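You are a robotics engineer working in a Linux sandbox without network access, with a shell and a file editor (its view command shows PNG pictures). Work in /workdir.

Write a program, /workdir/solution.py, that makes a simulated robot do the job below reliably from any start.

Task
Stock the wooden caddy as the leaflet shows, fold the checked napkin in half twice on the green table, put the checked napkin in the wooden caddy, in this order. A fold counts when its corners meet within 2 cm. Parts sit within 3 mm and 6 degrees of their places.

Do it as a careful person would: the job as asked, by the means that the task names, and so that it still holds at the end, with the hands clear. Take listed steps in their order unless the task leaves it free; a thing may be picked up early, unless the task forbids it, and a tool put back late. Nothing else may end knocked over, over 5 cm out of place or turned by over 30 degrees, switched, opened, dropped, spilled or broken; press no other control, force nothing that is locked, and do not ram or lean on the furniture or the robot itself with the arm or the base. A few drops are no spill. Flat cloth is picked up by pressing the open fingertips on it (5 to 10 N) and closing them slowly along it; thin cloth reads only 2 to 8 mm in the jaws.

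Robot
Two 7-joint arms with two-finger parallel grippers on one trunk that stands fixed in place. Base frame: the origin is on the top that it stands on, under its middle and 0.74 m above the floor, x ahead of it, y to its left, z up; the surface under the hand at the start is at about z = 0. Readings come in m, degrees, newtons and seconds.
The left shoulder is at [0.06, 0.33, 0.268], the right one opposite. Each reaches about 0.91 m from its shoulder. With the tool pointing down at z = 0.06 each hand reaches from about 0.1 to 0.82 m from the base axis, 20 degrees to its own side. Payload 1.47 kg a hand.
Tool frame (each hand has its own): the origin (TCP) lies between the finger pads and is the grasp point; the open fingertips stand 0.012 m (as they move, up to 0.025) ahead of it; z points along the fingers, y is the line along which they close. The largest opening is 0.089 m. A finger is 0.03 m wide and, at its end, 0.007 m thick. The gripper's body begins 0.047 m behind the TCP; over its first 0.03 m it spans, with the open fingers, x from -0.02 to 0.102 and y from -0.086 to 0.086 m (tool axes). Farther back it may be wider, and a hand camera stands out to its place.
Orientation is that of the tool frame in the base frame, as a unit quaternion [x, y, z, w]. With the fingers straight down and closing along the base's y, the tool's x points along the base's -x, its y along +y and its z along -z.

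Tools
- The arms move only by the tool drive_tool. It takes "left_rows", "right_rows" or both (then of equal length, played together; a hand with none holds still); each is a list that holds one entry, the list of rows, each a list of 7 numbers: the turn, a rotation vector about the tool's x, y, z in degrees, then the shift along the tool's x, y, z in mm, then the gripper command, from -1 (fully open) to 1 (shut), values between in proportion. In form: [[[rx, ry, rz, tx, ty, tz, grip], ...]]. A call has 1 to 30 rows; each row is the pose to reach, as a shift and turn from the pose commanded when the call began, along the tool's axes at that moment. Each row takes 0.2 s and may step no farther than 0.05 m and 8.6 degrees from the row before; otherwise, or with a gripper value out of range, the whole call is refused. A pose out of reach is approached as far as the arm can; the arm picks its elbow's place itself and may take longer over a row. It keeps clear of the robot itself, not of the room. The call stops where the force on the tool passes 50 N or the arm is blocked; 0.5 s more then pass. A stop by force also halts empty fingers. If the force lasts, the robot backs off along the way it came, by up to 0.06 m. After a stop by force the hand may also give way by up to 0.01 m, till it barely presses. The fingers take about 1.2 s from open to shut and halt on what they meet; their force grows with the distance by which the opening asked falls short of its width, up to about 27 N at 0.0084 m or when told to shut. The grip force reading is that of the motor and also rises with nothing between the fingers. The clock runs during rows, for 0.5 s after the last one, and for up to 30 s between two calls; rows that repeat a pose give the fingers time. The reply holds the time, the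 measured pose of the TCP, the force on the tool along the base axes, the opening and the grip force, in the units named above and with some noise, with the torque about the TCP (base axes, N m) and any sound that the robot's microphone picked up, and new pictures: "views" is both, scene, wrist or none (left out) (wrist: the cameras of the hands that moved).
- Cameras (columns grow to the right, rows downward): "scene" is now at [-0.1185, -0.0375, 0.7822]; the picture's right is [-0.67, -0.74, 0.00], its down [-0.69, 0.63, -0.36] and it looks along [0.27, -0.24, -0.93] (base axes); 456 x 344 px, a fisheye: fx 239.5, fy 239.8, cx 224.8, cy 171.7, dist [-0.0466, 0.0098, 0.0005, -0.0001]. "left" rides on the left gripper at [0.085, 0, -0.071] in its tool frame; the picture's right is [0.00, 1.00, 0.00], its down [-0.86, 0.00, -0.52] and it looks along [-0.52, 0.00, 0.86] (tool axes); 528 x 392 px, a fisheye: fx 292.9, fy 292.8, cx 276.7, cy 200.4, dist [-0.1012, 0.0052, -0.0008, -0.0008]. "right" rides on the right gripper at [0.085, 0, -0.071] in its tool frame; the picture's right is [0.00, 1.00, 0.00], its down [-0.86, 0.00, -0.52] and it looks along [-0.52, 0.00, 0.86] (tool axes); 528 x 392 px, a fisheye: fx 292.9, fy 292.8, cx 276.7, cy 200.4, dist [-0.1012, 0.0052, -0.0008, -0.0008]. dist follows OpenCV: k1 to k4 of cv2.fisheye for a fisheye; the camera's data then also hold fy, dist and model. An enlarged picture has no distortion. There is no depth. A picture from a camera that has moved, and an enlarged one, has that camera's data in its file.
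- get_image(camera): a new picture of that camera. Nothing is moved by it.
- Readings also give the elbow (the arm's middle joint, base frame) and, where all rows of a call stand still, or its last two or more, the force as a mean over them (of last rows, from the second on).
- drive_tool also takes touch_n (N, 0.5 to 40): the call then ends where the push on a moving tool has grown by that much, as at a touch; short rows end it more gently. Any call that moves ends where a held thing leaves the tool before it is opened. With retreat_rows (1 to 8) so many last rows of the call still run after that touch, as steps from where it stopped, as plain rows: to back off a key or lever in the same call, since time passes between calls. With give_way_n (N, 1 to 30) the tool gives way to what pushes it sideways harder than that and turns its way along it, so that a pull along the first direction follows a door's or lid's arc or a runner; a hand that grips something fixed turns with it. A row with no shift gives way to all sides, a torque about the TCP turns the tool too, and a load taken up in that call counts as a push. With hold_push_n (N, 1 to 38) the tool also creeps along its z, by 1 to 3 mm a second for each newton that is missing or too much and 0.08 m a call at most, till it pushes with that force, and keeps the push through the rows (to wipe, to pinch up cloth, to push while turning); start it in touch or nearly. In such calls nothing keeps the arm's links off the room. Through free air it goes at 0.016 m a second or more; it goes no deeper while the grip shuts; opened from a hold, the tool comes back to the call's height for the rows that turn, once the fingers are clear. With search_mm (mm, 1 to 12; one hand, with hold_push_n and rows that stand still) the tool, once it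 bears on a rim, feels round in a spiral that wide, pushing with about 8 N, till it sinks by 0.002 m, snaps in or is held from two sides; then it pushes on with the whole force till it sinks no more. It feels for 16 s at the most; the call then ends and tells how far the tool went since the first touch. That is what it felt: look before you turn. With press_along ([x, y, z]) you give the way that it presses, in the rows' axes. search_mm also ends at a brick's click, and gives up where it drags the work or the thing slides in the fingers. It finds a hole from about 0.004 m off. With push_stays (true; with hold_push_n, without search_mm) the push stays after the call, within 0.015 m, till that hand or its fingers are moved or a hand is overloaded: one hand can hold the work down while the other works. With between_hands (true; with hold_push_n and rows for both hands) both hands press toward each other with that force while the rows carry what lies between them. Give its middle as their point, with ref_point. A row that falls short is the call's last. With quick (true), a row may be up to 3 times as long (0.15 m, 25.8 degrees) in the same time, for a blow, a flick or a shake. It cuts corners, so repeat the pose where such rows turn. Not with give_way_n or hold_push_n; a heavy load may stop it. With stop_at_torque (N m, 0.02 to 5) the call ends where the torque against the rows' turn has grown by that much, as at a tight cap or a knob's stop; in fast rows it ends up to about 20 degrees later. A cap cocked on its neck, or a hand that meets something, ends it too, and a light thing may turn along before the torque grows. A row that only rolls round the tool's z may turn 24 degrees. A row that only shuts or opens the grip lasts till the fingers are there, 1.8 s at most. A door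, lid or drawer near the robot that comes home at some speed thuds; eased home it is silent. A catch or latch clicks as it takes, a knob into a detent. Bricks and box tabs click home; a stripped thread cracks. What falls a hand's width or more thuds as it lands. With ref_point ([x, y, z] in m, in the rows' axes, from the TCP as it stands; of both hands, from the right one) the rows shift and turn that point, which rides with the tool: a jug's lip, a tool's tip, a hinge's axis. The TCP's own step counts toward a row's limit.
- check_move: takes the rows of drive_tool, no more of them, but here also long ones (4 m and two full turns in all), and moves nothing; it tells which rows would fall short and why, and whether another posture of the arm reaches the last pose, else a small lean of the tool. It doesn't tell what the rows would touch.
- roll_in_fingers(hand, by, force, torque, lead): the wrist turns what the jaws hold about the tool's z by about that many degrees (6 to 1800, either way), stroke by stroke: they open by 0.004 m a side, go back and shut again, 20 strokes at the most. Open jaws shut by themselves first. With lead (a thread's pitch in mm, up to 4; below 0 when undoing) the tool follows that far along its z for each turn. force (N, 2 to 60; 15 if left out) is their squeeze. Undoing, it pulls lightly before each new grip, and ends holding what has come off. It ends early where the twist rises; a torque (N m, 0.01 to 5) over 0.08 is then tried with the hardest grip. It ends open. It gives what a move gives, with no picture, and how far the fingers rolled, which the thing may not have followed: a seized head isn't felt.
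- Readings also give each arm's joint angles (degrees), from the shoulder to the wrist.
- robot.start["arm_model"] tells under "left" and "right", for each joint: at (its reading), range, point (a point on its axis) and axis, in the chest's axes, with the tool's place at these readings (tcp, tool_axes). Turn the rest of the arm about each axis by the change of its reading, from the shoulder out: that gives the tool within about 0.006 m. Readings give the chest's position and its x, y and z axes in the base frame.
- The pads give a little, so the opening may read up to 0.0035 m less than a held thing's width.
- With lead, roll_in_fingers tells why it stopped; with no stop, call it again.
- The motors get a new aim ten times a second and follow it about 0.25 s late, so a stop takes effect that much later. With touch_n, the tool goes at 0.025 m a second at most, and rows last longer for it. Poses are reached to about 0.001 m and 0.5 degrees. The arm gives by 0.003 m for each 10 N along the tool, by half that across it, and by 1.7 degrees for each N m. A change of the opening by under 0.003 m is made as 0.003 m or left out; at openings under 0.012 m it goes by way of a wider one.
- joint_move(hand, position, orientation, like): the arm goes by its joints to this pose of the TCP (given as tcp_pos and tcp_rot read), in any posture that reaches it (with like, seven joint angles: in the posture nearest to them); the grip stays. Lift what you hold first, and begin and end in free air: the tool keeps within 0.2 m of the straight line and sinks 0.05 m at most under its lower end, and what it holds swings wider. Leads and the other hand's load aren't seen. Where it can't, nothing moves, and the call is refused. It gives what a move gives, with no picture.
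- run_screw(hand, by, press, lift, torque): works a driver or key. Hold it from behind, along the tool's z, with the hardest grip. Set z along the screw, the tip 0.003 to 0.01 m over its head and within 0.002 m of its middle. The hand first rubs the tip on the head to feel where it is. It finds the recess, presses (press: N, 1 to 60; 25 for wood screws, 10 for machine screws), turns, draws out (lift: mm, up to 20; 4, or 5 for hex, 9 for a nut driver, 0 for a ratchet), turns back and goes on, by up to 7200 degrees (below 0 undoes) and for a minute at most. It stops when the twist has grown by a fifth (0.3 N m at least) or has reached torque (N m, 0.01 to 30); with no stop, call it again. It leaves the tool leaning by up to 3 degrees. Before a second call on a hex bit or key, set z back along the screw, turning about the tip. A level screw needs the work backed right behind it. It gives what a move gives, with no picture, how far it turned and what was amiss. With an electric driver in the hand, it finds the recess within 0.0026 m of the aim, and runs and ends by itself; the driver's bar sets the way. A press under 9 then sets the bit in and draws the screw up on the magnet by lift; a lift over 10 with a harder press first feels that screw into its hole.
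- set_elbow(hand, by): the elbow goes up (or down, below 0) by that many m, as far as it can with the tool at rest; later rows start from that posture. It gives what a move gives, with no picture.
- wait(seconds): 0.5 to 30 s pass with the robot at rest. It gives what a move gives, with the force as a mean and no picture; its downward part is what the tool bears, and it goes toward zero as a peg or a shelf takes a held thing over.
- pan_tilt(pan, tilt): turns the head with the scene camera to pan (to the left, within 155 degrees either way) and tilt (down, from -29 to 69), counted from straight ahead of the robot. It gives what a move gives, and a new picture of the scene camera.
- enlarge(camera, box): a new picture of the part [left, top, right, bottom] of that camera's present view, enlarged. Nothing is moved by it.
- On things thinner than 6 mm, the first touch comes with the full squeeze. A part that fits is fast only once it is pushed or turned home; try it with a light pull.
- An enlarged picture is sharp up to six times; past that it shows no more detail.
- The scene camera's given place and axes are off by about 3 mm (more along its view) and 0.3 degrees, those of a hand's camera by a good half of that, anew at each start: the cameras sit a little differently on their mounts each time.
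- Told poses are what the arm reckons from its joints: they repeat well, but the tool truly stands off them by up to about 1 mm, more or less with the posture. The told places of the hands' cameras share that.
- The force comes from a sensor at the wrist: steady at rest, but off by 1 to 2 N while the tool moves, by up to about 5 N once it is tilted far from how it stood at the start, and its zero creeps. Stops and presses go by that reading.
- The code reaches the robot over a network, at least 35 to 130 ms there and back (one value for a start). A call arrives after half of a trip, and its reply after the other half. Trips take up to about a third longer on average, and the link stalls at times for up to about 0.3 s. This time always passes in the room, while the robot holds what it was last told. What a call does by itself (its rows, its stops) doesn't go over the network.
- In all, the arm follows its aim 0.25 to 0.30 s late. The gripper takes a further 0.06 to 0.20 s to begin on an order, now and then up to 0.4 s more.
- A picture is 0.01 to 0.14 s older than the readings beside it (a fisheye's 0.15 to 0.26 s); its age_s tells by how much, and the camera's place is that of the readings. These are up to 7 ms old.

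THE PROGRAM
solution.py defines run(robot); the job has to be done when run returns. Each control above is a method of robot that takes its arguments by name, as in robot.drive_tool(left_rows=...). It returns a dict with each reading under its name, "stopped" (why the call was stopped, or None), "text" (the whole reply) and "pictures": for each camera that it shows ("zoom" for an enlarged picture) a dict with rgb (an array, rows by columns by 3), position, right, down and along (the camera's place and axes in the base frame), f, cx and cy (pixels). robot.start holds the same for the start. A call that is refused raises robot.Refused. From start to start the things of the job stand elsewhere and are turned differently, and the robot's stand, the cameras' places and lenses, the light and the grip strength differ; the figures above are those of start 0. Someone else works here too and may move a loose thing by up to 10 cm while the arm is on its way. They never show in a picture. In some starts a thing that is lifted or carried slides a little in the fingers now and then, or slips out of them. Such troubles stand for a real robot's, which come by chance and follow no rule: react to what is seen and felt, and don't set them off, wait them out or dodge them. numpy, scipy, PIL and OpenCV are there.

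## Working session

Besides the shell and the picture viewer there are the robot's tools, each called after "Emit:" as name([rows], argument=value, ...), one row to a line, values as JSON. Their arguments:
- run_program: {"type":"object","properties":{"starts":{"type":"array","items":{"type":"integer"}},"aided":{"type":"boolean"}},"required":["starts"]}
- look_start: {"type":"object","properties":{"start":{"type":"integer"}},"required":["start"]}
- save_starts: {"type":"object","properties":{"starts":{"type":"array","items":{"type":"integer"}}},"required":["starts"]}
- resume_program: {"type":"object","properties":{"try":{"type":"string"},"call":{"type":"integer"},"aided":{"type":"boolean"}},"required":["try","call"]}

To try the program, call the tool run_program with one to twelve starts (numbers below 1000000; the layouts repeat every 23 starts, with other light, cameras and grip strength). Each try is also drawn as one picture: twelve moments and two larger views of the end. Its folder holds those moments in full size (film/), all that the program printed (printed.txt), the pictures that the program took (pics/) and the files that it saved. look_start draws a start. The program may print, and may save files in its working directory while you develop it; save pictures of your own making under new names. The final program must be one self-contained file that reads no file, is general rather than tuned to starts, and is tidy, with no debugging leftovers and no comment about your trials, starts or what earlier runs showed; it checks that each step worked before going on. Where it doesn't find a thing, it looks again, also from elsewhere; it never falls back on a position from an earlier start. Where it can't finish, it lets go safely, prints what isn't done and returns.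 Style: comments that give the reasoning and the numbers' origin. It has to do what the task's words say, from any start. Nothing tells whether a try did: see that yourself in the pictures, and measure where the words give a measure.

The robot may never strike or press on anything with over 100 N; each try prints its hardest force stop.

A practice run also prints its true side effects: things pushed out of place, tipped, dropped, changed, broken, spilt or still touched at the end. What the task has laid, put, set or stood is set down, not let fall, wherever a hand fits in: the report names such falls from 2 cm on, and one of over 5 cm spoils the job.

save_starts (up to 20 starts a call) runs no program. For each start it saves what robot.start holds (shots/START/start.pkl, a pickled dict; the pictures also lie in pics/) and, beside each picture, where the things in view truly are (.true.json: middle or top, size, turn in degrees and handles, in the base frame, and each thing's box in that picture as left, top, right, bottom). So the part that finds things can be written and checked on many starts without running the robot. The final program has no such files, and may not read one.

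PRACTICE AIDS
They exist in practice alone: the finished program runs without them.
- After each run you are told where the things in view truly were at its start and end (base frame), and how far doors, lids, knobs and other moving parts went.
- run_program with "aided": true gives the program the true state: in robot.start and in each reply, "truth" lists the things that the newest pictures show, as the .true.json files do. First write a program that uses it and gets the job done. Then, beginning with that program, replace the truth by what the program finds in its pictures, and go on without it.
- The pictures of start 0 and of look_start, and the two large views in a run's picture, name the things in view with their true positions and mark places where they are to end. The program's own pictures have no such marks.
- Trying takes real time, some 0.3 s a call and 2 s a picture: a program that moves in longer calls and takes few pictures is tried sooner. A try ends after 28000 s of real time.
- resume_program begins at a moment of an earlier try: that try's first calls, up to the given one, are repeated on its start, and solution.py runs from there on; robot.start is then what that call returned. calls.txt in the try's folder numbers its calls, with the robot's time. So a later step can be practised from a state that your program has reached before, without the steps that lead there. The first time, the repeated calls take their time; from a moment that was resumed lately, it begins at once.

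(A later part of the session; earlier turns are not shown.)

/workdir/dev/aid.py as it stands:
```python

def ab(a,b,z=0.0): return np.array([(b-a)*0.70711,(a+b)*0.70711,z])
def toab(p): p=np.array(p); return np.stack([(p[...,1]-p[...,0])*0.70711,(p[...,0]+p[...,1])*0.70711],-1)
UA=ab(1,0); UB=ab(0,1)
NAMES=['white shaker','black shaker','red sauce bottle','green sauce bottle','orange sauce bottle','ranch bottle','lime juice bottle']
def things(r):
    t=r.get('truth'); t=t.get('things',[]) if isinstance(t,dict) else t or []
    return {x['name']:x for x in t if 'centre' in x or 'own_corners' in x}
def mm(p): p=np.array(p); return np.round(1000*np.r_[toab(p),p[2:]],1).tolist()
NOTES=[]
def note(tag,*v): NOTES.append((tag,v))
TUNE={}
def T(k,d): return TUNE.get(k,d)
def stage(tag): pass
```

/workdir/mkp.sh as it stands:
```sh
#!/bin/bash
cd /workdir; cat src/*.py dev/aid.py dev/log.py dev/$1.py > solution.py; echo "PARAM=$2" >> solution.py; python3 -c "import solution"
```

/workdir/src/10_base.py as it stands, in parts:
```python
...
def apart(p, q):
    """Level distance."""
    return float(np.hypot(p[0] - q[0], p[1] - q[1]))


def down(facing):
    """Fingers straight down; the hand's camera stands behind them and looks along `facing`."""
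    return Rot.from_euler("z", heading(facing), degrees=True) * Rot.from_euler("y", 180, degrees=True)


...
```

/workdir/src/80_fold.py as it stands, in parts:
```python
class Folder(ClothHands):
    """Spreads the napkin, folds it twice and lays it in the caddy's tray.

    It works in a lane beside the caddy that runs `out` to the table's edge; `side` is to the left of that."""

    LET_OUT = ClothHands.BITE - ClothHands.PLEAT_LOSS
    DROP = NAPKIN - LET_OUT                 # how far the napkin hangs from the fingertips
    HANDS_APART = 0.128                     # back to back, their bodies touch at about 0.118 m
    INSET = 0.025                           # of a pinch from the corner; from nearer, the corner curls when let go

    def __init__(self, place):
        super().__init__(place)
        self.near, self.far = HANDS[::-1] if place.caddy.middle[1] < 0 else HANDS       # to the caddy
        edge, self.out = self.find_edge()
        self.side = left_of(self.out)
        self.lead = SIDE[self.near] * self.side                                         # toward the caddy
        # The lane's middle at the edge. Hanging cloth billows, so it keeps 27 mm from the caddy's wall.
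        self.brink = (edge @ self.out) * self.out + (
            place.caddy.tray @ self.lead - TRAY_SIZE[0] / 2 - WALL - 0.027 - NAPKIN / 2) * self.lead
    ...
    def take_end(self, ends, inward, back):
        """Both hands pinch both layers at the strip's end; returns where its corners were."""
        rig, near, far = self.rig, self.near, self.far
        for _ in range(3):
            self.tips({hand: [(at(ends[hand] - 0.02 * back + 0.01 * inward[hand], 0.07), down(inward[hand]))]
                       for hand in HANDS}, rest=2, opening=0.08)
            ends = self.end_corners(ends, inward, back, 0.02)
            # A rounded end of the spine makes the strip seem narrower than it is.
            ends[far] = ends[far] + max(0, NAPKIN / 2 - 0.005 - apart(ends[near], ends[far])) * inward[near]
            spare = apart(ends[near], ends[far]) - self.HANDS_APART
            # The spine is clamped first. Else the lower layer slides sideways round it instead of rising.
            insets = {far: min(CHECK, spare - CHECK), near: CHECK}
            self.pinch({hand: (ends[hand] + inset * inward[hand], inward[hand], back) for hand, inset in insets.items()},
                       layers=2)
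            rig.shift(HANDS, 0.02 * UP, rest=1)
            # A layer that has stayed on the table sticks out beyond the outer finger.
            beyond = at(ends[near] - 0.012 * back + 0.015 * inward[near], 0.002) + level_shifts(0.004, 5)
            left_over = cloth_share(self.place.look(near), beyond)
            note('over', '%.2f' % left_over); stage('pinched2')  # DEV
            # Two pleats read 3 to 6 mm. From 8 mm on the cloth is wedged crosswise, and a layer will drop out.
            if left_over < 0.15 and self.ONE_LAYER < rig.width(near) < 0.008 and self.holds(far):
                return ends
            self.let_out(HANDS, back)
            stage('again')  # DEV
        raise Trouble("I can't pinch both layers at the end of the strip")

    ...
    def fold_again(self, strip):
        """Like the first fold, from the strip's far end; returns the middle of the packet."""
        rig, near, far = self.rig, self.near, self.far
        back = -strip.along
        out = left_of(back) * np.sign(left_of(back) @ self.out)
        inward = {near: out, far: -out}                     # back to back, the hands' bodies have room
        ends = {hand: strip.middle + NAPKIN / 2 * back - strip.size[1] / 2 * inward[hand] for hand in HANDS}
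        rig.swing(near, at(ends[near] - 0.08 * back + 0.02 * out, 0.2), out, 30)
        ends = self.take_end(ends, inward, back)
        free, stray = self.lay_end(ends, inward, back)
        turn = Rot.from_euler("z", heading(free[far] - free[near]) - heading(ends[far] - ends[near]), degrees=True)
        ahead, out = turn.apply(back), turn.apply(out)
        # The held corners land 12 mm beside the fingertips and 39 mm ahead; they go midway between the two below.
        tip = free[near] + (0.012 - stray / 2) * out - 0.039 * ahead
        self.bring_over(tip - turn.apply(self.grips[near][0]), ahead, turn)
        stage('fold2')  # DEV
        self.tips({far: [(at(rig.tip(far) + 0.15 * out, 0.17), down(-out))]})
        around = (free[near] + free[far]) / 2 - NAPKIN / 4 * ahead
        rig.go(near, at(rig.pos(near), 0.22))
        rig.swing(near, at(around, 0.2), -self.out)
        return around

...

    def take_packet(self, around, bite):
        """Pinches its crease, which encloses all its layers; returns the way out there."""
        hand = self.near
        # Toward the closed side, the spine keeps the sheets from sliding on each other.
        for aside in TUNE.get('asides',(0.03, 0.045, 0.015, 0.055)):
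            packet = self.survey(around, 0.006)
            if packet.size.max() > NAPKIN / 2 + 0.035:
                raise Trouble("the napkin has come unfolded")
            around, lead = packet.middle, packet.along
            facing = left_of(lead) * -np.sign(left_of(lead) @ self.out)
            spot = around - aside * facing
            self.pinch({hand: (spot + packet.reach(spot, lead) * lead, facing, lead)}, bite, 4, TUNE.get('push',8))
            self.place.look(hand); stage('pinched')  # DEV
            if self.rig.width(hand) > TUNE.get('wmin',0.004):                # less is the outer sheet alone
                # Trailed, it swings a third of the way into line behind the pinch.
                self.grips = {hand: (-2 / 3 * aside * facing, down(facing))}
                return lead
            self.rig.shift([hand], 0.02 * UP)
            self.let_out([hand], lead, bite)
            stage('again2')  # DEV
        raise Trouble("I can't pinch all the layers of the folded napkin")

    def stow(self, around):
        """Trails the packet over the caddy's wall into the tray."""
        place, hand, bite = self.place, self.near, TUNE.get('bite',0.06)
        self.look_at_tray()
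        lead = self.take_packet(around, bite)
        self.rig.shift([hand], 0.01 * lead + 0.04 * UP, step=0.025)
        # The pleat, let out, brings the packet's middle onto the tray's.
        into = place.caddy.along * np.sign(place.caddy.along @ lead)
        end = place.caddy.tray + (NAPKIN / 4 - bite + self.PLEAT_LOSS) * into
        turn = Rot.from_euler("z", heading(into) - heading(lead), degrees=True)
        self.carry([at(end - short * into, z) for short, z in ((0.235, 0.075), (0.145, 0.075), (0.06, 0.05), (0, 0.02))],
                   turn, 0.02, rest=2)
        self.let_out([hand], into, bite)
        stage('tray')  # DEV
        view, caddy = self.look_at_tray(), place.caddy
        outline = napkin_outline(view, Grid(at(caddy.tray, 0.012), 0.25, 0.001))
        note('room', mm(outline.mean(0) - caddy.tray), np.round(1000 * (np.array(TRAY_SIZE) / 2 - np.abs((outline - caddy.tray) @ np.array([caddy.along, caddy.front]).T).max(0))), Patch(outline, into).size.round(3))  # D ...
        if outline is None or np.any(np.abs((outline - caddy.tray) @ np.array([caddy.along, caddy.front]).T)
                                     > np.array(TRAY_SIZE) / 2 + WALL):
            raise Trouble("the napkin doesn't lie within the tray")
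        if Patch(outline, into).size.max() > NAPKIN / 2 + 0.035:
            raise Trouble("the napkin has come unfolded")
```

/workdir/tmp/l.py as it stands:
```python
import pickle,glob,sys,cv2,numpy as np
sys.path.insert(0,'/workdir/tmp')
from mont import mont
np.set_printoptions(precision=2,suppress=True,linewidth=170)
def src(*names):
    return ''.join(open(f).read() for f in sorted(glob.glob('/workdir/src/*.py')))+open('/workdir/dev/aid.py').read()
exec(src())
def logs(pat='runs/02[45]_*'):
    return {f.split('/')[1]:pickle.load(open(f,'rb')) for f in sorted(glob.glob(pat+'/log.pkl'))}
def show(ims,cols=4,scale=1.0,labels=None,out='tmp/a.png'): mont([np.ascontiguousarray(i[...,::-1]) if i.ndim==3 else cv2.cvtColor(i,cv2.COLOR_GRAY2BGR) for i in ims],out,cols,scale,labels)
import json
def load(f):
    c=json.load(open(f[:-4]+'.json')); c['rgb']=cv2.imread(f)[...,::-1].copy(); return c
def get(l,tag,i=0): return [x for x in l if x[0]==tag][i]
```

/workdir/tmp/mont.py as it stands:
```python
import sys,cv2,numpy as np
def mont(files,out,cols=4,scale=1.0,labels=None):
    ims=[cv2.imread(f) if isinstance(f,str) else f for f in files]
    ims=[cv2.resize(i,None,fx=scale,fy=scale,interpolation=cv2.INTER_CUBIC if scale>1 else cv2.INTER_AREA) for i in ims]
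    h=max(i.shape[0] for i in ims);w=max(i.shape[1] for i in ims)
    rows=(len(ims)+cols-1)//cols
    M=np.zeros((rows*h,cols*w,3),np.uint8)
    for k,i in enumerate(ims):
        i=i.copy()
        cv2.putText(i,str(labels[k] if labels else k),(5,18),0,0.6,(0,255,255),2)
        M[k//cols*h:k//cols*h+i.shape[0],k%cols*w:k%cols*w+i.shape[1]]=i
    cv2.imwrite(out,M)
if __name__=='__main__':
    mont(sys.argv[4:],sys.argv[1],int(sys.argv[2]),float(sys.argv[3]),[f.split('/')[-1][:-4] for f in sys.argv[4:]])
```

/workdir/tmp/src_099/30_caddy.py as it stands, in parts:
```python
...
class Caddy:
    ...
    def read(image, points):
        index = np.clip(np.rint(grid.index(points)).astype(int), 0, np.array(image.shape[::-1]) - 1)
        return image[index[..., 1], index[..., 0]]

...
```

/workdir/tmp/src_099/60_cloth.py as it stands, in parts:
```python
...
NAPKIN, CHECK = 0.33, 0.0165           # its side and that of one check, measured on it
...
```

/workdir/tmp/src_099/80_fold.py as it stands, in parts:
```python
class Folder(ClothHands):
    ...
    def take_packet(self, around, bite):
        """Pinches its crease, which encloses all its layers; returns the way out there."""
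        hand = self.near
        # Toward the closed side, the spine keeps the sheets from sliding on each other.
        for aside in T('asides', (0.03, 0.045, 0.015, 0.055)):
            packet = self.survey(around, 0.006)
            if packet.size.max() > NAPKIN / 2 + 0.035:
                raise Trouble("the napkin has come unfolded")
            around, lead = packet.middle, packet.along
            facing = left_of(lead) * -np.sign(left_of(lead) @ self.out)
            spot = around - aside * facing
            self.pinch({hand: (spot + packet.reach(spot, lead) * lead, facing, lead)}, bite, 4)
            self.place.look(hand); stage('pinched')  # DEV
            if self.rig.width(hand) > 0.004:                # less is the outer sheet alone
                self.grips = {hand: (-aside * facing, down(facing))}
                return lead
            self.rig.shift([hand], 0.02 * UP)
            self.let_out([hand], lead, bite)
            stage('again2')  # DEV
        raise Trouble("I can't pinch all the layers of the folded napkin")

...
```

```bash
cd /workdir && python3 - <<'E'
import pickle,re
T=pickle.load(open('runs/114_start134/text.pkl','rb'))
for i,(tool,kw,n,text,H) in enumerate(T):
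    if 'leant' in text or i in (113,114,140): 
        print(i+1,tool,kw.get('hold_push_n'),n,{h:([round(x) for x in v[0]],[round(x) for x in v[1]]) for h,v in H.items()},[l for l in text.split('\n') if 'leant' in l or 'elbow' in l])
E
cat > tmp/c.py <<'E'
# c.py runs: right-hand picture at first 'end' note and the first 'over'
exec(open('tmp/l.py').read())
ims=[];lab=[]
for d in sorted(sum((glob.glob(f'runs/{p}*') for p in sys.argv[1].split(',')),[])):
    LOG,N=pickle.load(open(d+'/log.pkl','rb'))
    for tag in sys.argv[2].split(','):
      for t,v,k in N:
        if t==tag and (t!='end' or v[0]=='right'):
            i=k-1
            while LOG[i][0]!='right': i-=1
            im=np.clip(LOG[i][1]['rgb']*1.3,0,255).astype(np.uint8)[60:330,130:430]
            ims.append(im); lab.append(f'{d[-3:]} {t}'); break
show(ims,int(sys.argv[3]),float(sys.argv[4]),lab)
E
python3 tmp/c.py 114_start134,114_start139,114_start136,114_start128,114_start138,099_start104,099_start109,099_start112,099_start105 end,over 6 0.85
```

```text
114 drive_tool 8 [8, 8] {'left': ([-22, 328, 25], [16, -23, 26, 180, 28, 22, 60]), 'right': ([-6, 201, 24], [95, 22, -14, 126, 7, 33, -150])} ['left_elbow: [-0.0151, 0.3269, 0.556]', 'right_elbow: [0.0599, -0.1709, 0.5198]']
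115 drive_tool 8 [4, 4] {'left': ([-23, 328, 24], [15, -22, 26, 179, 28, 22, 60]), 'right': ([-5, 201, 24], [95, 22, -14, 126, 7, 34, -150])} ['left_elbow: [-0.012, 0.325, 0.557]', 'right_elbow: [0.0599, -0.1709, 0.5198]']
116 drive_tool 8 [23, 23] {'left': ([-38, 328, 26], [16, -20, 26, 178, 29, 19, 59]), 'right': ([-20, 202, 26], [96, 22, -16, 126, 2, 36, -147])} ['left_elbow: [-0.0011, 0.323, 0.559]', 'right_elbow: [0.0579, -0.1721, 0.52]', 'the right wrist leant on something, up to 18 N']
141 drive_tool 8 [4, 4] {'left': ([-17, 336, 24], [15, -23, 23, 180, 26, 22, 55]), 'right': ([-1, 209, 24], [98, 24, -18, 124, 11, 35, -150])} ['left_elbow: [-0.0129, 0.329, 0.557]', 'right_elbow: [0.052, -0.163, 0.5153]']
142 drive_tool 8 [23, 23] {'left': ([-32, 336, 26], [16, -21, 22, 179, 27, 19, 54]), 'right': ([-16, 209, 26], [99, 24, -20, 124, 7, 37, -147])} ['left_elbow: [-0.0029, 0.327, 0.5591]', 'right_elbow: [0.0521, -0.1658, 0.5169]', 'the left wrist leant on something, up to 23 N']
143 drive_tool None [1, 1] {'left': ([-33, 335, 32], [12, -22, 25, 176, 22, 26, 58]), 'right': ([-20, 207, 31], [96, 21, -18, 127, 11, 33, -152])} ['left_elbow: [-0.0069, 0.3218, 0.558]', 'right_elbow: [0.0601, -0.1771, 0.5231]', 'the left wrist leant on something, up to 14 N']
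```

View /workdir/tmp/a.png

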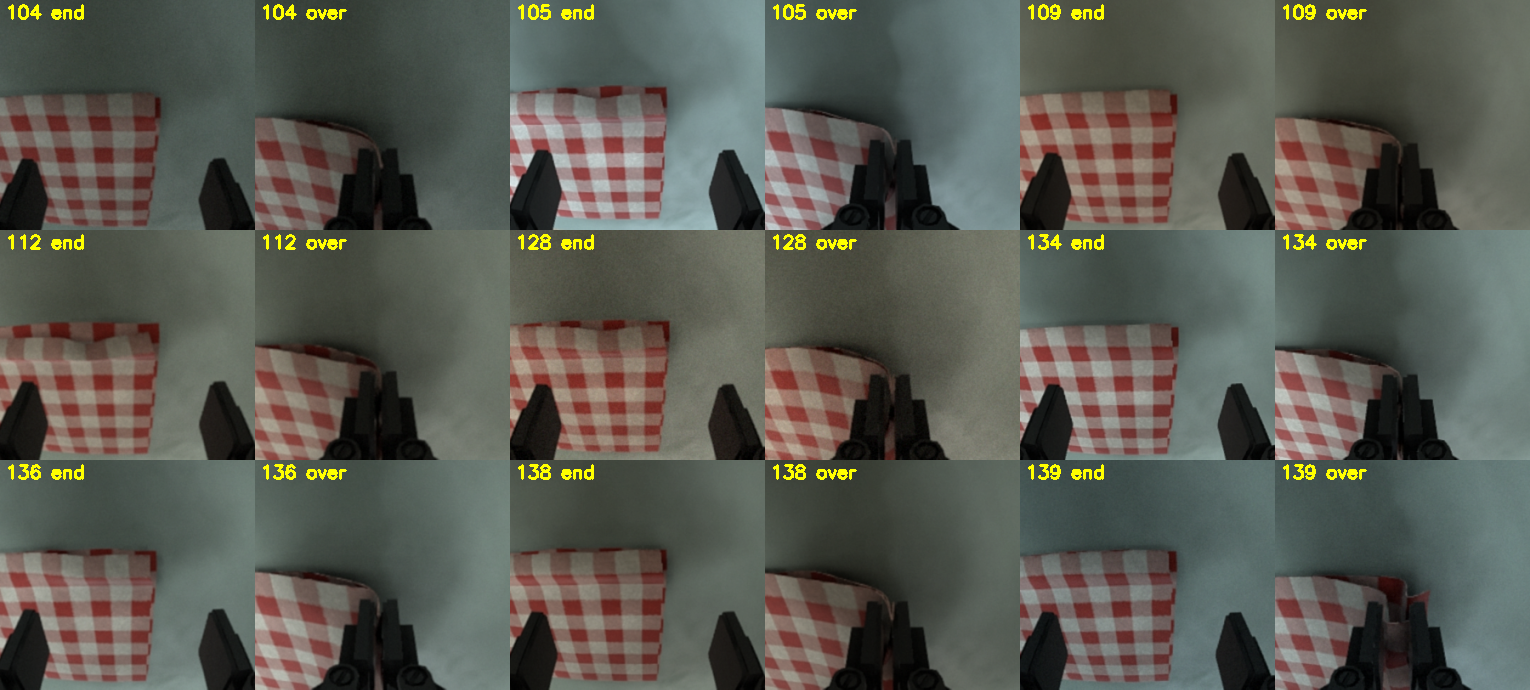

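```bash
cd /workdir && grep -n "^CHECK\|^NAPKIN" src/*.py; cat > tmp/gap.py <<'E'
import pickle,re,glob,sys,numpy as np
from scipy.spatial.transform import Rotation as Rot
def ab(p): return np.array([(p[1]-p[0])/2**.5,(p[0]+p[1])/2**.5,p[2]])*1000
for d in sorted(sum((glob.glob(f'runs/{p}*') for p in sys.argv[1].split(',')),[])):
    T=pickle.load(open(d+'/text.pkl','rb')); out=[]
    for i,(tool,kw,n,text,H) in enumerate(T):
        if len(n)==2 and n[0]>20 and 'hold_push_n' in kw:
            g=lambda k: np.array(eval(re.search(k+r': (\[.*?\])',text).group(1)))
            P={h:g(h+'_tcp_pos') for h in H}; R={h:Rot.from_quat(g(h+'_tcp_rot')) for h in H}
            W={h:P[h]+R[h].apply([0,0,-0.2]) for h in H}
            out.append('%d tcp%s w%s j4=%d,j5=%d/%d%s'%(i+1,np.round(ab(P['left']-P['right'])[:2]).astype(int).tolist(),np.round(ab(W['left']-W['right'])[:2]).astype(int).tolist(),H['left'][1][3],H['left'][1][4],H['right'][1][4],' LEANT' if 'leant' in text else ' STOP' if 'stopped' in text else ''))
    print(d[-3:],' | '.join(out))
E
python3 tmp/gap.py 114,099
```

```text
src/60_cloth.py:6:NAPKIN, CHECK = 0.33, 0.0165           # its side and that of one check, measured on it
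104 219 tcp[-1, 136] w[-14, 138] j4=176,j5=24/3 | 233 tcp[-3, 130] w[-11, 132] j4=177,j5=26/2 | 246 tcp[-9, 129] w[-8, 130] j4=178,j5=29/3 | 312 tcp[-3, 126] w[-5, 126] j4=177,j5=27/5
105 215 tcp[3, 129] w[5, 129] j4=177,j5=30/5
106 224 tcp[-4, 127] w[-4, 127] j4=177,j5=28/6
107 219 tcp[1, 132] w[-8, 134] j4=176,j5=25/5
108 222 tcp[1, 129] w[-10, 131] j4=175,j5=24/4
109 222 tcp[0, 132] w[-8, 133] j4=177,j5=28/3 | 237 tcp[-9, 128] w[-18, 128] j4=176,j5=26/4 | 251 tcp[-10, 127] w[-15, 129] j4=177,j5=28/2 | 266 tcp[-13, 126] w[-24, 126] j4=177,j5=26/1
110 228 tcp[3, 133] w[-4, 133] j4=176,j5=26/3
111 227 tcp[2, 128] w[0, 128] j4=178,j5=29/4
112 219 tcp[-5, 135] w[-9, 135] j4=176,j5=25/6 | 232 tcp[-8, 133] w[-6, 134] j4=177,j5=28/5 | 246 tcp[-16, 131] w[-22, 133] j4=175,j5=24/4
113 219 tcp[-1, 131] w[-5, 132] j4=176,j5=31/6
114 213 tcp[-2, 131] w[-17, 132] j4=175,j5=26/3
115 217 tcp[-3, 136] w[-13, 137] j4=175,j5=23/4
128 106 tcp[0, 132] w[0, 133] j4=178,j5=28/5
129 90 tcp[-1, 132] w[-10, 133] j4=176,j5=25/4
130 96 tcp[3, 134] w[3, 134] j4=177,j5=27/6
131 88 tcp[-3, 132] w[-12, 132] j4=175,j5=27/4
132 89 tcp[1, 131] w[-3, 130] j4=176,j5=25/5
133 89 tcp[-5, 130] w[-12, 131] j4=175,j5=24/6
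134 87 tcp[-3, 135] w[-10, 136] j4=176,j5=28/3 | 102 tcp[-16, 130] w[-26, 131] j4=176,j5=27/2 | 116 tcp[-18, 126] w[-25, 127] j4=177,j5=28/2 LEANT | 142 tcp[-16, 127] w[-20, 127] j4=178,j5=26/7 LEANT | 156 tcp[-23, 125] w[-27, 124] j4=174,j5=-77/6
135 87 tcp[3, 131] w[-4, 132] j4=178,j5=28/4
136 86 tcp[1, 134] w[1, 132] j4=178,j5=33/6
137 88 tcp[0, 132] w[-11, 132] j4=175,j5=24/4
138 87 tcp[-2, 131] w[-5, 132] j4=178,j5=32/5
139 90 tcp[-9, 134] w[-16, 135] j4=175,j5=25/4 | 105 tcp[-16, 135] w[-25, 136] j4=173,j5=23/4
```

```bash
cd /workdir && sed -i 's/\[60:330,130:430\]/[slice(*map(int,sys.argv[5].split(",")[:2])),slice(*map(int,sys.argv[5].split(",")[2:]))]/; s/\*1.3,0,255/*1.6,0,255/' tmp/c.py && python3 tmp/c.py 099_start104,099_start109,099_start112,114_start134,114_start139,114_start136,114_start128,114_start138,099_start105,099_start114,114_start132,114_start133 end 4 2.1 150,260,160,340
```

```text
(no output)
```

View /workdir/tmp/a.png

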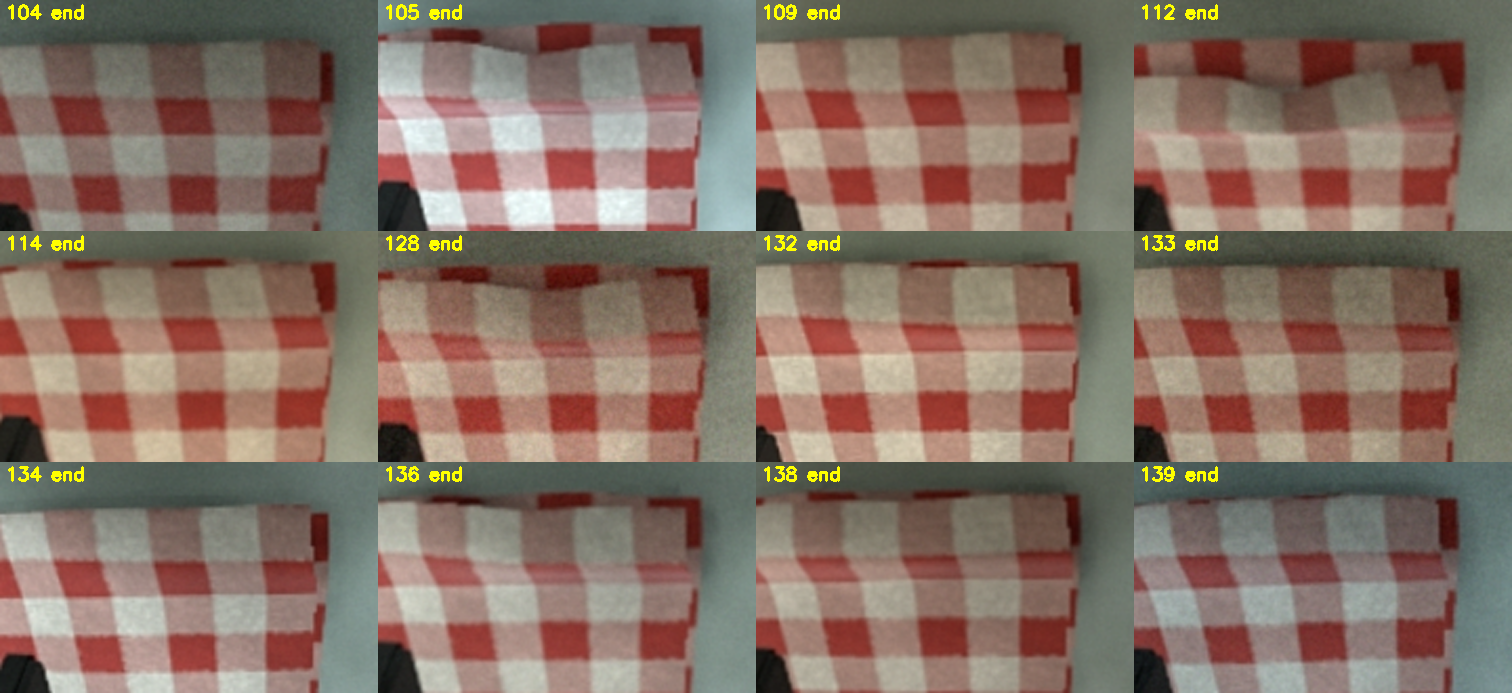

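```bash
cd /workdir && cat dev/e25.py; for r in 102_start120 103_start123 104_start109 105_start109 109_start109 110_start109; do echo "== $r"; cut -c1-260 runs/$r/printed.txt | head -14; done; grep -n "^ *7[0-9] \|^ *8[0-9] " runs/114_start134/calls.txt | head -14
```

```text
def setup(robot):
    w=Workplace(robot); rig=w.rig; rig.call('get_image',camera='scene'); rig.call('get_image',camera='right'); LOG.clear()
    for h in HANDS: rig.opening[h]=rig.width(h)
    w.caddy=Caddy(ab(-0.5196,0.038),UA)
    f=Folder.__new__(Folder); ClothHands.__init__(f,w); f.near,f.far='right','left'; f.out=UB; f.side=UA; f.lead=-UA
    f.brink=ab(-0.183,0.375); f.red_hem=0; f.red_side={'right':0,'left':1}
    C=own(); back=unit(at(C[0]-C[1])); out=left_of(back)*np.sign(left_of(back)@UB)
    return w,rig,f,back,out
def true_end(rig,back,out):
    rig.call('get_image',camera='right'); C=own()[[0,3]]
    return (C@back).max()*back+(C@out).min()*out
def run(robot):
    try:
        w,rig,f,back,out=setup(robot); inward={'right':out,'left':-out}; P=PARAM
        e=true_end(rig,back,out); ends={'right':e,'left':e+0.165*out}; C=own(); say('F1',i3(mm(C[3]-C[0])),i3(mm(C[2]-C[1])))
        def see():
            f.tips({h:[(at(ends[h]-0.02*back+0.01*inward[h],0.07),down(inward[h]))] for h in HANDS},rest=2,opening=0.08)
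            ends['left']=f.end_corners({'left':ends['left']},inward,back,0.02)['left']; ends['right']=true_end(rig,back,out)
            rig.call('enlarge',camera='right',box=[170,130,370,280]); C=own(); say('F',i3(mm(C[3]-C[0])))
        see()
        for da,db,push,ma,mb in P.get('rubs',[]):
            spot=ends['right']-da*back+db*out
            f.tips({'right':[(at(spot,z),down(out)) for z in (0.05,0.02,0.009)]},opening=P.get('op',0.013))
            rig.stay('right',7,hold_push_n=push)
            if ma or mb: rig.shift(['right'],ma*back+mb*out,step=0.004,hold_push_n=push)
            rig.shift(['right'],0.04*UP)
        if P.get('rubs'): see()
        for k in range(P.get('n',1)):
            spare=apart(ends['right'],ends['left'])-f.HANDS_APART
            ni=P.get('inset',CHECK); insets={'left':min(CHECK,spare-ni),'right':ni}
            f.pinch({h:(ends[h]+i*inward[h],inward[h],back) for h,i in insets.items()},P.get('bite',0.04),2,P.get('push',8))
            rig.shift(HANDS,0.02*UP,rest=1); w.look('right'); say('W%.1f'%(1000*rig.width('right'))); stage('pinched2')
            if k+1<P.get('n',1): f.let_out(HANDS,back); see()
        if P.get('lay'):
            f.take_end=lambda *a: ends; swing=rig.swing; n=[0]
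            def sw(*a):
                n[0]+=1
                if n[0]>1: return swing(*a)
            rig.swing=sw
            class S: along=-back; middle=e; size=(0.33,0.165)
            f.survey(f.fold_again(S)); rig.call('enlarge',camera='right',box=[130,20,430,245])
    except Trouble as e: say('T',e)
    except Exception: say(traceback.format_exc()[-600:])
    finish()
== 102_start120
F1 -13,1,1 -9,5,0 el( 0.20 5,-15) F -13,1,1 lw2.3[41,-17,-10,0:1.3] rw2.3[-6,-15,0,-1:2.2] W2.3 
 pinched2 -1,5,12 -9,6,0 J-154 | elb-114@4 real 498
== 103_start123
F1 -5,5,2 -8,8,0 el( 0.16 3,0) F -5,5,2 lw4.1[13,13,1:0.9] rw4.3[-5,-7,-5:1.7] W4.3 
 pinched2 1,-2,3 -7,4,0 J-156 | elb-119@4 real 424
== 104_start109
F1 -6,-4,0 -7,-1,0 el( 0.11 5,1) F -6,-4,0 lw4.3[16,2:1.2] rw3.5[-17,8:2.2] W3.5 
 pinched2 1,-4,4 -6,-1,1 J-156 | elb-125@4 real 499
== 105_start109
F1 -6,-4,0 -7,-1,0 el( 0.11 5,1) F -6,-4,0 lw4.1[13,5,5,7,3:1.3] rw12.4[-14,-11,11,11,-4:1.8] W12.4 
 pinched2 -6,-1,12 -8,-1,0 J-157 | elb-125@4 real 66
== 109_start109
F1 -6,-4,0 -7,-1,0 el( 0.11 5,1) F -6,-4,0 lw3.5[1:1.7] rw3.5[-9:1.7] W3.5 
 pinched2 0,-3,6 -7,0,0 J-156 | 
 hung 1,-2,5 -4,-5,0 J-149 | el( 0.28 1,-17) er(1:2,-3 0.25 -1,-2) t(1:-2,0 0.38 g5,-2) stray 9.5 
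 laid2 0,-1,6 -4,-11,-1 J-160 | 
 hung 0,-1,5 -2,-4,0 J-144 | el( 0.25 0,-14) er(1:2,-1 0.20 -2,1) t(1:-2,0 0.38 g6,-2) stray 7.6 
 laid2 0,-3,6 -4,-8,-1 J-156 | 
 hung 1,-2,6 -2,-2,1 J-143 | el( 0.24 1,-16) er(1:2,-0 0.20 -3,-1) t(1:-2,0 0.38 g6,0) stray 6.8 
 laid2 0,-1,5 -4,-8,-1 J-156 | 
 fold2@42 -4,-8 -2,-5 -1,-4 M9 | P(171,175 0.91) elb-193@18 real 240
== 110_start109
F1 -6,-4,0 -7,-1,0 el( 0.11 5,1) F -6,-4,0 lw4.1[8,14,6:1.3] rw11.9[-13,-10,7:2.1] W11.9 
 pinched2 -6,-2,13 -7,-1,0 J-156 | 
 hung -51,-164,71 -4,-55,18 J-148 | el( 0.15 -9,22) er(2:-0,1 0.17 -10,-1) t(2:-2,24 0.63 g12,-22) stray 17.2 
 laid2 -51,-132,90 -23,-63,5 J-161 | 
 hung -35,-172,72 -8,-62,17 J-144 | el( 0.13 -7,18) er(2:0,1 0.17 -9,-0) t(2:-3,22 0.74 g13,-21) stray 15.6 
 laid2 -45,-141,90 -20,-59,5 J-156 | 
 hung -36,-173,70 -11,-60,16 J-142 | el( 0.13 -3,16) er(2:-0,1 0.17 -8,2) t(2:-3,19 0.85 g10,-20) stray 12.6 
 laid2 -48,-137,88 -19,-54,3 J-156 | 
 hung -36,-173,70 -9,-62,16 J-142 | el( 0.12 -5,19) er(2:-1,1 0.16 -10,4) t(2:-4,19 0.87 g12,-22) stray 12.6 
 laid2 -49,-138,85 -18,-55,3 J-156 | 
 hung -40,-170,69 -10,-62,16 J-142 | el( 0.13 -4,18) er(2:-1,1 0.18 -8,3) t(2:-3,19 0.90 g11,-21) stray 12.3 
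 laid2 -50,-139,86 -18,-54,2 J-155 | T the strip doesn't lie flat elb-194@28 real 291
70:70 108.3 s get_image
71:71 111.1 s drive_tool
72:72 113.2 s drive_tool
73:73 114.2 s drive_tool
74:74 114.3 s get_image
75:75 118.5 s drive_tool
76:76 121.7 s joint_move
77:77 122.9 s drive_tool
78:78 123.0 s get_image
79:79 127.1 s joint_move
80:80 129.4 s drive_tool
81:81 129.4 s get_image
82:82 129.6 s get_image
83:83 131.2 s drive_tool
```

```bash
cd /workdir && python3 - <<'E'
p='/workdir/src/80_fold.py'; s=open(p).read()
s=s.replace('''            ends[far] = ends[far] + max(0, NAPKIN / 2 - 0.005 - apart(ends[near], ends[far])) * inward[near]
            spare = apart(ends[near], ends[far]) - self.HANDS_APART
''','''            ends[far] = ends[far] + max(0, NAPKIN / 2 - 0.005 - (ends[far] - ends[near]) @ inward[near]) * inward[near]
            spare = (ends[far] - ends[near]) @ inward[near] - self.HANDS_APART
''').replace("HANDS_APART = 0.128                     # back to back, their bodies touch at about 0.118 m","HANDS_APART = 0.131                     # back to back, their wrists may touch from 0.127 m on")
open(p,'w').write(s)
E
./mkp.sh e25 "{'inset':0.0135}"
```

```text
(no output)
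```

Emit:
resume_program(try="114_start134", call=80, aided=true)

```text
start 134: the program ran to its end; ended at 143 s after 14 calls; force stops 0; side effects: napkin is still touched; picture: runs/115_start134/film.png
truly, at the start (base frame, m): white shaker middle [0.717, -0.297, 0.048], turned 135.0 degrees; black shaker middle [0.674, -0.419, 0.048], turned 135.0 degrees; red sauce bottle middle [0.552, -0.462, 0.055], turned 135.0 degrees; green sauce bottle middle [0.729, -0.364, 0.055], turned 135.0 degrees; orange sauce bottle middle [0.607, -0.407, 0.055], turned 135.0 degrees; ranch bottle middle [0.662, -0.352, 0.055], turned 135.0 degrees; lime juice bottle middle [0.619, -0.474, 0.055], turned 135.0 degrees; checked napkin middle [0.194, 0.027, 0.014], its own corners [[0.247, 0.031, 0.001], [0.231, -0.056, 0.004], [0.12, -0.092, 0.001], [0.168, 0.155, 0.001]], 35% lying open; green table top [0.214, -0.26, 0.0], turned 135.0 degrees; wooden caddy top [0.508, -0.227, 0.006], turned 135.0 degrees; table caddy leaflet middle [0.299, -0.642, 0.133], turned 149.0 degrees; wooden caddy middle [0.486, -0.249, 0.015], turned 135.0 degrees
truly, at the end (base frame, m): red sauce bottle middle [0.552, -0.462, 0.055], turned 135.0 degrees; checked napkin middle [0.308, 0.053, 0.007], its own corners [[0.146, 0.103, 0.014], [0.367, -0.116, 0.001], [0.378, -0.117, 0.001], [0.156, 0.095, 0.036]], 48% lying open; green table top [0.214, -0.26, 0.0], turned 135.0 degrees; wooden caddy top [0.508, -0.227, 0.006], turned 135.0 degrees
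F1 -5,-2,0 -8,6,0 el( 0.12 2,1) F -5,-2,0 lw4.0[-3:1.7] rw12.4[-1:1.7] W12.4 
 pinched2 -13,1,23 -8,7,0 J-155 | elb-127@4 real 313
```

```bash
cd /workdir && ./mkp.sh e25 "{'inset':0.0195}"
```

```text
(no output)
```

Emit:
resume_program(try="114_start134", call=80, aided=true)

```text
start 134: the program ran to its end; ended at 144 s after 14 calls; force stops 0; side effects: napkin is still touched; picture: runs/116_start134/film.png
truly, at the start (base frame, m): white shaker middle [0.717, -0.297, 0.048], turned 135.0 degrees; black shaker middle [0.674, -0.419, 0.048], turned 135.0 degrees; red sauce bottle middle [0.552, -0.462, 0.055], turned 135.0 degrees; green sauce bottle middle [0.729, -0.364, 0.055], turned 135.0 degrees; orange sauce bottle middle [0.607, -0.407, 0.055], turned 135.0 degrees; ranch bottle middle [0.662, -0.352, 0.055], turned 135.0 degrees; lime juice bottle middle [0.619, -0.474, 0.055], turned 135.0 degrees; checked napkin middle [0.194, 0.027, 0.014], its own corners [[0.247, 0.031, 0.001], [0.231, -0.056, 0.004], [0.12, -0.092, 0.001], [0.168, 0.155, 0.001]], 35% lying open; green table top [0.214, -0.26, 0.0], turned 135.0 degrees; wooden caddy top [0.508, -0.227, 0.006], turned 135.0 degrees; table caddy leaflet middle [0.299, -0.642, 0.133], turned 149.0 degrees; wooden caddy middle [0.486, -0.249, 0.015], turned 135.0 degrees
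truly, at the end (base frame, m): red sauce bottle middle [0.552, -0.462, 0.055], turned 135.0 degrees; checked napkin middle [0.307, 0.053, 0.007], its own corners [[0.159, 0.092, 0.026], [0.366, -0.116, 0.001], [0.373, -0.12, 0.001], [0.157, 0.09, 0.03]], 47% lying open; green table top [0.214, -0.26, 0.0], turned 135.0 degrees; wooden caddy top [0.508, -0.227, 0.006], turned 135.0 degrees
F1 -5,-2,0 -8,6,0 el( 0.13 2,1) F -5,-2,0 lw4.0[3:1.7] rw4.0[2:1.7] W4.0 
 pinched2 0,-3,4 -8,2,0 J-156 | elb-127@4 real 62
```

```bash
cd /workdir && ./mkp.sh e25 "{'inset':0.0165}"
```

```text
(no output)
```

Emit:
resume_program(try="114_start134", call=80, aided=true)

```text
start 134: the program ran to its end; ended at 145 s after 15 calls; force stops 0; side effects: napkin is still touched; picture: runs/117_start134/film.png
truly, at the start (base frame, m): white shaker middle [0.717, -0.297, 0.048], turned 135.0 degrees; black shaker middle [0.674, -0.419, 0.048], turned 135.0 degrees; red sauce bottle middle [0.552, -0.462, 0.055], turned 135.0 degrees; green sauce bottle middle [0.729, -0.364, 0.055], turned 135.0 degrees; orange sauce bottle middle [0.607, -0.407, 0.055], turned 135.0 degrees; ranch bottle middle [0.662, -0.352, 0.055], turned 135.0 degrees; lime juice bottle middle [0.619, -0.474, 0.055], turned 135.0 degrees; checked napkin middle [0.194, 0.027, 0.014], its own corners [[0.247, 0.031, 0.001], [0.231, -0.056, 0.004], [0.12, -0.092, 0.001], [0.168, 0.155, 0.001]], 35% lying open; green table top [0.214, -0.26, 0.0], turned 135.0 degrees; wooden caddy top [0.508, -0.227, 0.006], turned 135.0 degrees; table caddy leaflet middle [0.299, -0.642, 0.133], turned 149.0 degrees; wooden caddy middle [0.486, -0.249, 0.015], turned 135.0 degrees
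truly, at the end (base frame, m): red sauce bottle middle [0.552, -0.462, 0.055], turned 135.0 degrees; checked napkin middle [0.307, 0.053, 0.007], its own corners [[0.16, 0.092, 0.026], [0.367, -0.117, 0.001], [0.373, -0.12, 0.001], [0.159, 0.091, 0.031]], 47% lying open; green table top [0.214, -0.26, 0.0], turned 135.0 degrees; wooden caddy top [0.508, -0.227, 0.006], turned 135.0 degrees
F1 -5,-2,0 -8,6,0 el( 0.13 2,1) F -5,-2,0 lw4.4[13,-4:1.3] rw3.6[-8,-7:1.7] W3.6 
 pinched2 0,-1,5 -6,2,0 J-156 | elb-126@4 real 59
```

```bash
cd /workdir && ./mkp.sh e25 "{'inset':0.0235}"
```

```text
(no output)
```

Emit:
resume_program(try="114_start134", call=80, aided=true)

```text
start 134: the program ran to its end; ended at 143 s after 14 calls; force stops 0; side effects: napkin is still touched; picture: runs/118_start134/film.png
truly, at the start (base frame, m): white shaker middle [0.717, -0.297, 0.048], turned 135.0 degrees; black shaker middle [0.674, -0.419, 0.048], turned 135.0 degrees; red sauce bottle middle [0.552, -0.462, 0.055], turned 135.0 degrees; green sauce bottle middle [0.729, -0.364, 0.055], turned 135.0 degrees; orange sauce bottle middle [0.607, -0.407, 0.055], turned 135.0 degrees; ranch bottle middle [0.662, -0.352, 0.055], turned 135.0 degrees; lime juice bottle middle [0.619, -0.474, 0.055], turned 135.0 degrees; checked napkin middle [0.194, 0.027, 0.014], its own corners [[0.247, 0.031, 0.001], [0.231, -0.056, 0.004], [0.12, -0.092, 0.001], [0.168, 0.155, 0.001]], 35% lying open; green table top [0.214, -0.26, 0.0], turned 135.0 degrees; wooden caddy top [0.508, -0.227, 0.006], turned 135.0 degrees; table caddy leaflet middle [0.299, -0.642, 0.133], turned 149.0 degrees; wooden caddy middle [0.486, -0.249, 0.015], turned 135.0 degrees
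truly, at the end (base frame, m): red sauce bottle middle [0.552, -0.462, 0.055], turned 135.0 degrees; checked napkin middle [0.307, 0.053, 0.007], its own corners [[0.158, 0.092, 0.027], [0.366, -0.116, 0.001], [0.374, -0.119, 0.001], [0.156, 0.091, 0.031]], 47% lying open; green table top [0.214, -0.26, 0.0], turned 135.0 degrees; wooden caddy top [0.508, -0.227, 0.006], turned 135.0 degrees
F1 -5,-2,0 -8,6,0 el( 0.13 2,1) F -5,-2,0 lw4.4[1:1.7] rw6.4[-4:1.7] W6.4 
 pinched2 1,-2,4 -8,4,0 J-156 | elb-127@4 real 49
```

```bash
cd /workdir && ./mkp.sh e25 "{'inset':0.0215}"
```

```text
(no output)
```

Emit:
resume_program(try="100_start120", call=207, aided=true)

```text
start 120: the program ran to its end; ended at 326 s after 16 calls; force stops 0; side effects: napkin is still touched; picture: runs/119_start120/film.png
truly, at the start (base frame, m): white shaker middle [0.717, -0.297, 0.048], turned 135.0 degrees; black shaker middle [0.674, -0.419, 0.048], turned 135.0 degrees; red sauce bottle middle [0.552, -0.462, 0.055], turned 135.0 degrees; green sauce bottle middle [0.729, -0.364, 0.055], turned 135.0 degrees; orange sauce bottle middle [0.607, -0.407, 0.055], turned 135.0 degrees; ranch bottle middle [0.662, -0.352, 0.055], turned 135.0 degrees; lime juice bottle middle [0.619, -0.474, 0.055], turned 135.0 degrees; checked napkin middle [0.194, 0.027, 0.014], its own corners [[0.247, 0.031, 0.001], [0.231, -0.056, 0.004], [0.12, -0.092, 0.001], [0.168, 0.155, 0.001]], 35% lying open; green table top [0.214, -0.26, 0.0], turned 135.0 degrees; wooden caddy top [0.508, -0.227, 0.006], turned 135.0 degrees; wooden caddy middle [0.486, -0.249, 0.015], turned 135.0 degrees; table caddy leaflet middle [0.249, -0.62, 0.133], turned 119.0 degrees; bottle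 board middle [0.654, -0.4, 0.004], turned 135.0 degrees
truly, at the end (base frame, m): white shaker middle [0.479, -0.425, 0.048], turned 135.0 degrees; black shaker middle [0.45, -0.397, 0.048], turned 135.0 degrees; red sauce bottle middle [0.423, -0.37, 0.055], turned 129.0 degrees; green sauce bottle middle [0.395, -0.341, 0.055], turned 141.0 degrees; orange sauce bottle middle [0.366, -0.313, 0.055], turned 136.0 degrees; ranch bottle middle [0.338, -0.284, 0.055], turned 136.0 degrees; lime juice bottle middle [0.31, -0.256, 0.055], turned 135.0 degrees; checked napkin middle [0.305, 0.064, 0.007], its own corners [[0.161, 0.11, 0.026], [0.361, -0.106, 0.001], [0.37, -0.11, 0.001], [0.155, 0.098, 0.055]], 46% lying open; green table top [0.214, -0.26, 0.0], turned 135.0 degrees; wooden caddy top [0.508, -0.227, 0.006], turned 135.0 degrees
F1 -13,1,1 -9,5,0 el( 0.20 5,-15) F -13,1,1 lw12.7[16,16,2:0.8] rw2.9[-16,3,3:2.2] W2.9 
 pinched2 -4,-13,29 -9,4,0 J-155 | elb-114@4 real 72
```

```bash
cd /workdir && python3 - <<'E'
p='/workdir/src/80_fold.py'; s=open(p).read()
s=s.replace('''    INSET = 0.025                           # of a pinch from the corner; from nearer, the corner curls when let go
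''','''    INSET = 0.025                           # of a pinch from the corner; from nearer, the corner curls when let go
    STRIP_INSET = 0.022                     # at the strip's open side; a corner that the pads cover slides up them
''')
s=s.replace("insets = {far: min(CHECK, spare - CHECK), near: CHECK}","insets = {far: min(CHECK, spare - self.STRIP_INSET), near: self.STRIP_INSET}")
s=s.replace('''        # The held corners land 12 mm beside the fingertips and 39 mm ahead; they go midway between the two below.
        tip = free[near] + (0.012 - stray / 2) * out - 0.039 * ahead''','''        # The held corners land 17 mm beside the fingertips and 39 mm ahead; they go midway between the two below.
        tip = free[near] + (0.017 - stray / 2) * out - 0.039 * ahead''')
s=s.replace('''    def take_packet(self, around, bite):
        """Pinches its crease, which encloses all its layers; returns the way out there."""
        hand = self.near
        # Toward the closed side, the spine keeps the sheets from sliding on each other.
        for aside in TUNE.get('asides',(0.03, 0.045, 0.015, 0.055)):
''','''    def take_packet(self, around):
        """Pinches its crease, which encloses all its layers; returns the way out there, and the bite."""
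        hand = self.near
        # Toward the closed side, the spine keeps the sheets from sliding on each other.
        # The wider bite is surer of the inner sheet, but doesn't always open out flat again.
        for aside, bite in ((0.03, 0.06), (0.04, 0.07), (0.045, 0.07), (0.035, 0.07)):
''')
s=s.replace("bite, 4, TUNE.get('push',8))","bite, 4)").replace("TUNE.get('wmin',0.004):  ","0.004:  ").replace('''down(facing))}
                return lead
''','''down(facing))}
                return lead, bite
''')
s=s.replace("place, hand, bite = self.place, self.near, TUNE.get('bite',0.06)","place, hand = self.place, self.near").replace("lead = self.take_packet(around, bite)","lead, bite = self.take_packet(around)")
open(p,'w').write(s)
E
grep -n TUNE src/*.py; ./mkp.sh e4 "[{}]"
```

```text
src/80_fold.py:218:            if TUNE.get('force', 0): flat = False; TUNE['force'] -= 1  # DEV
```

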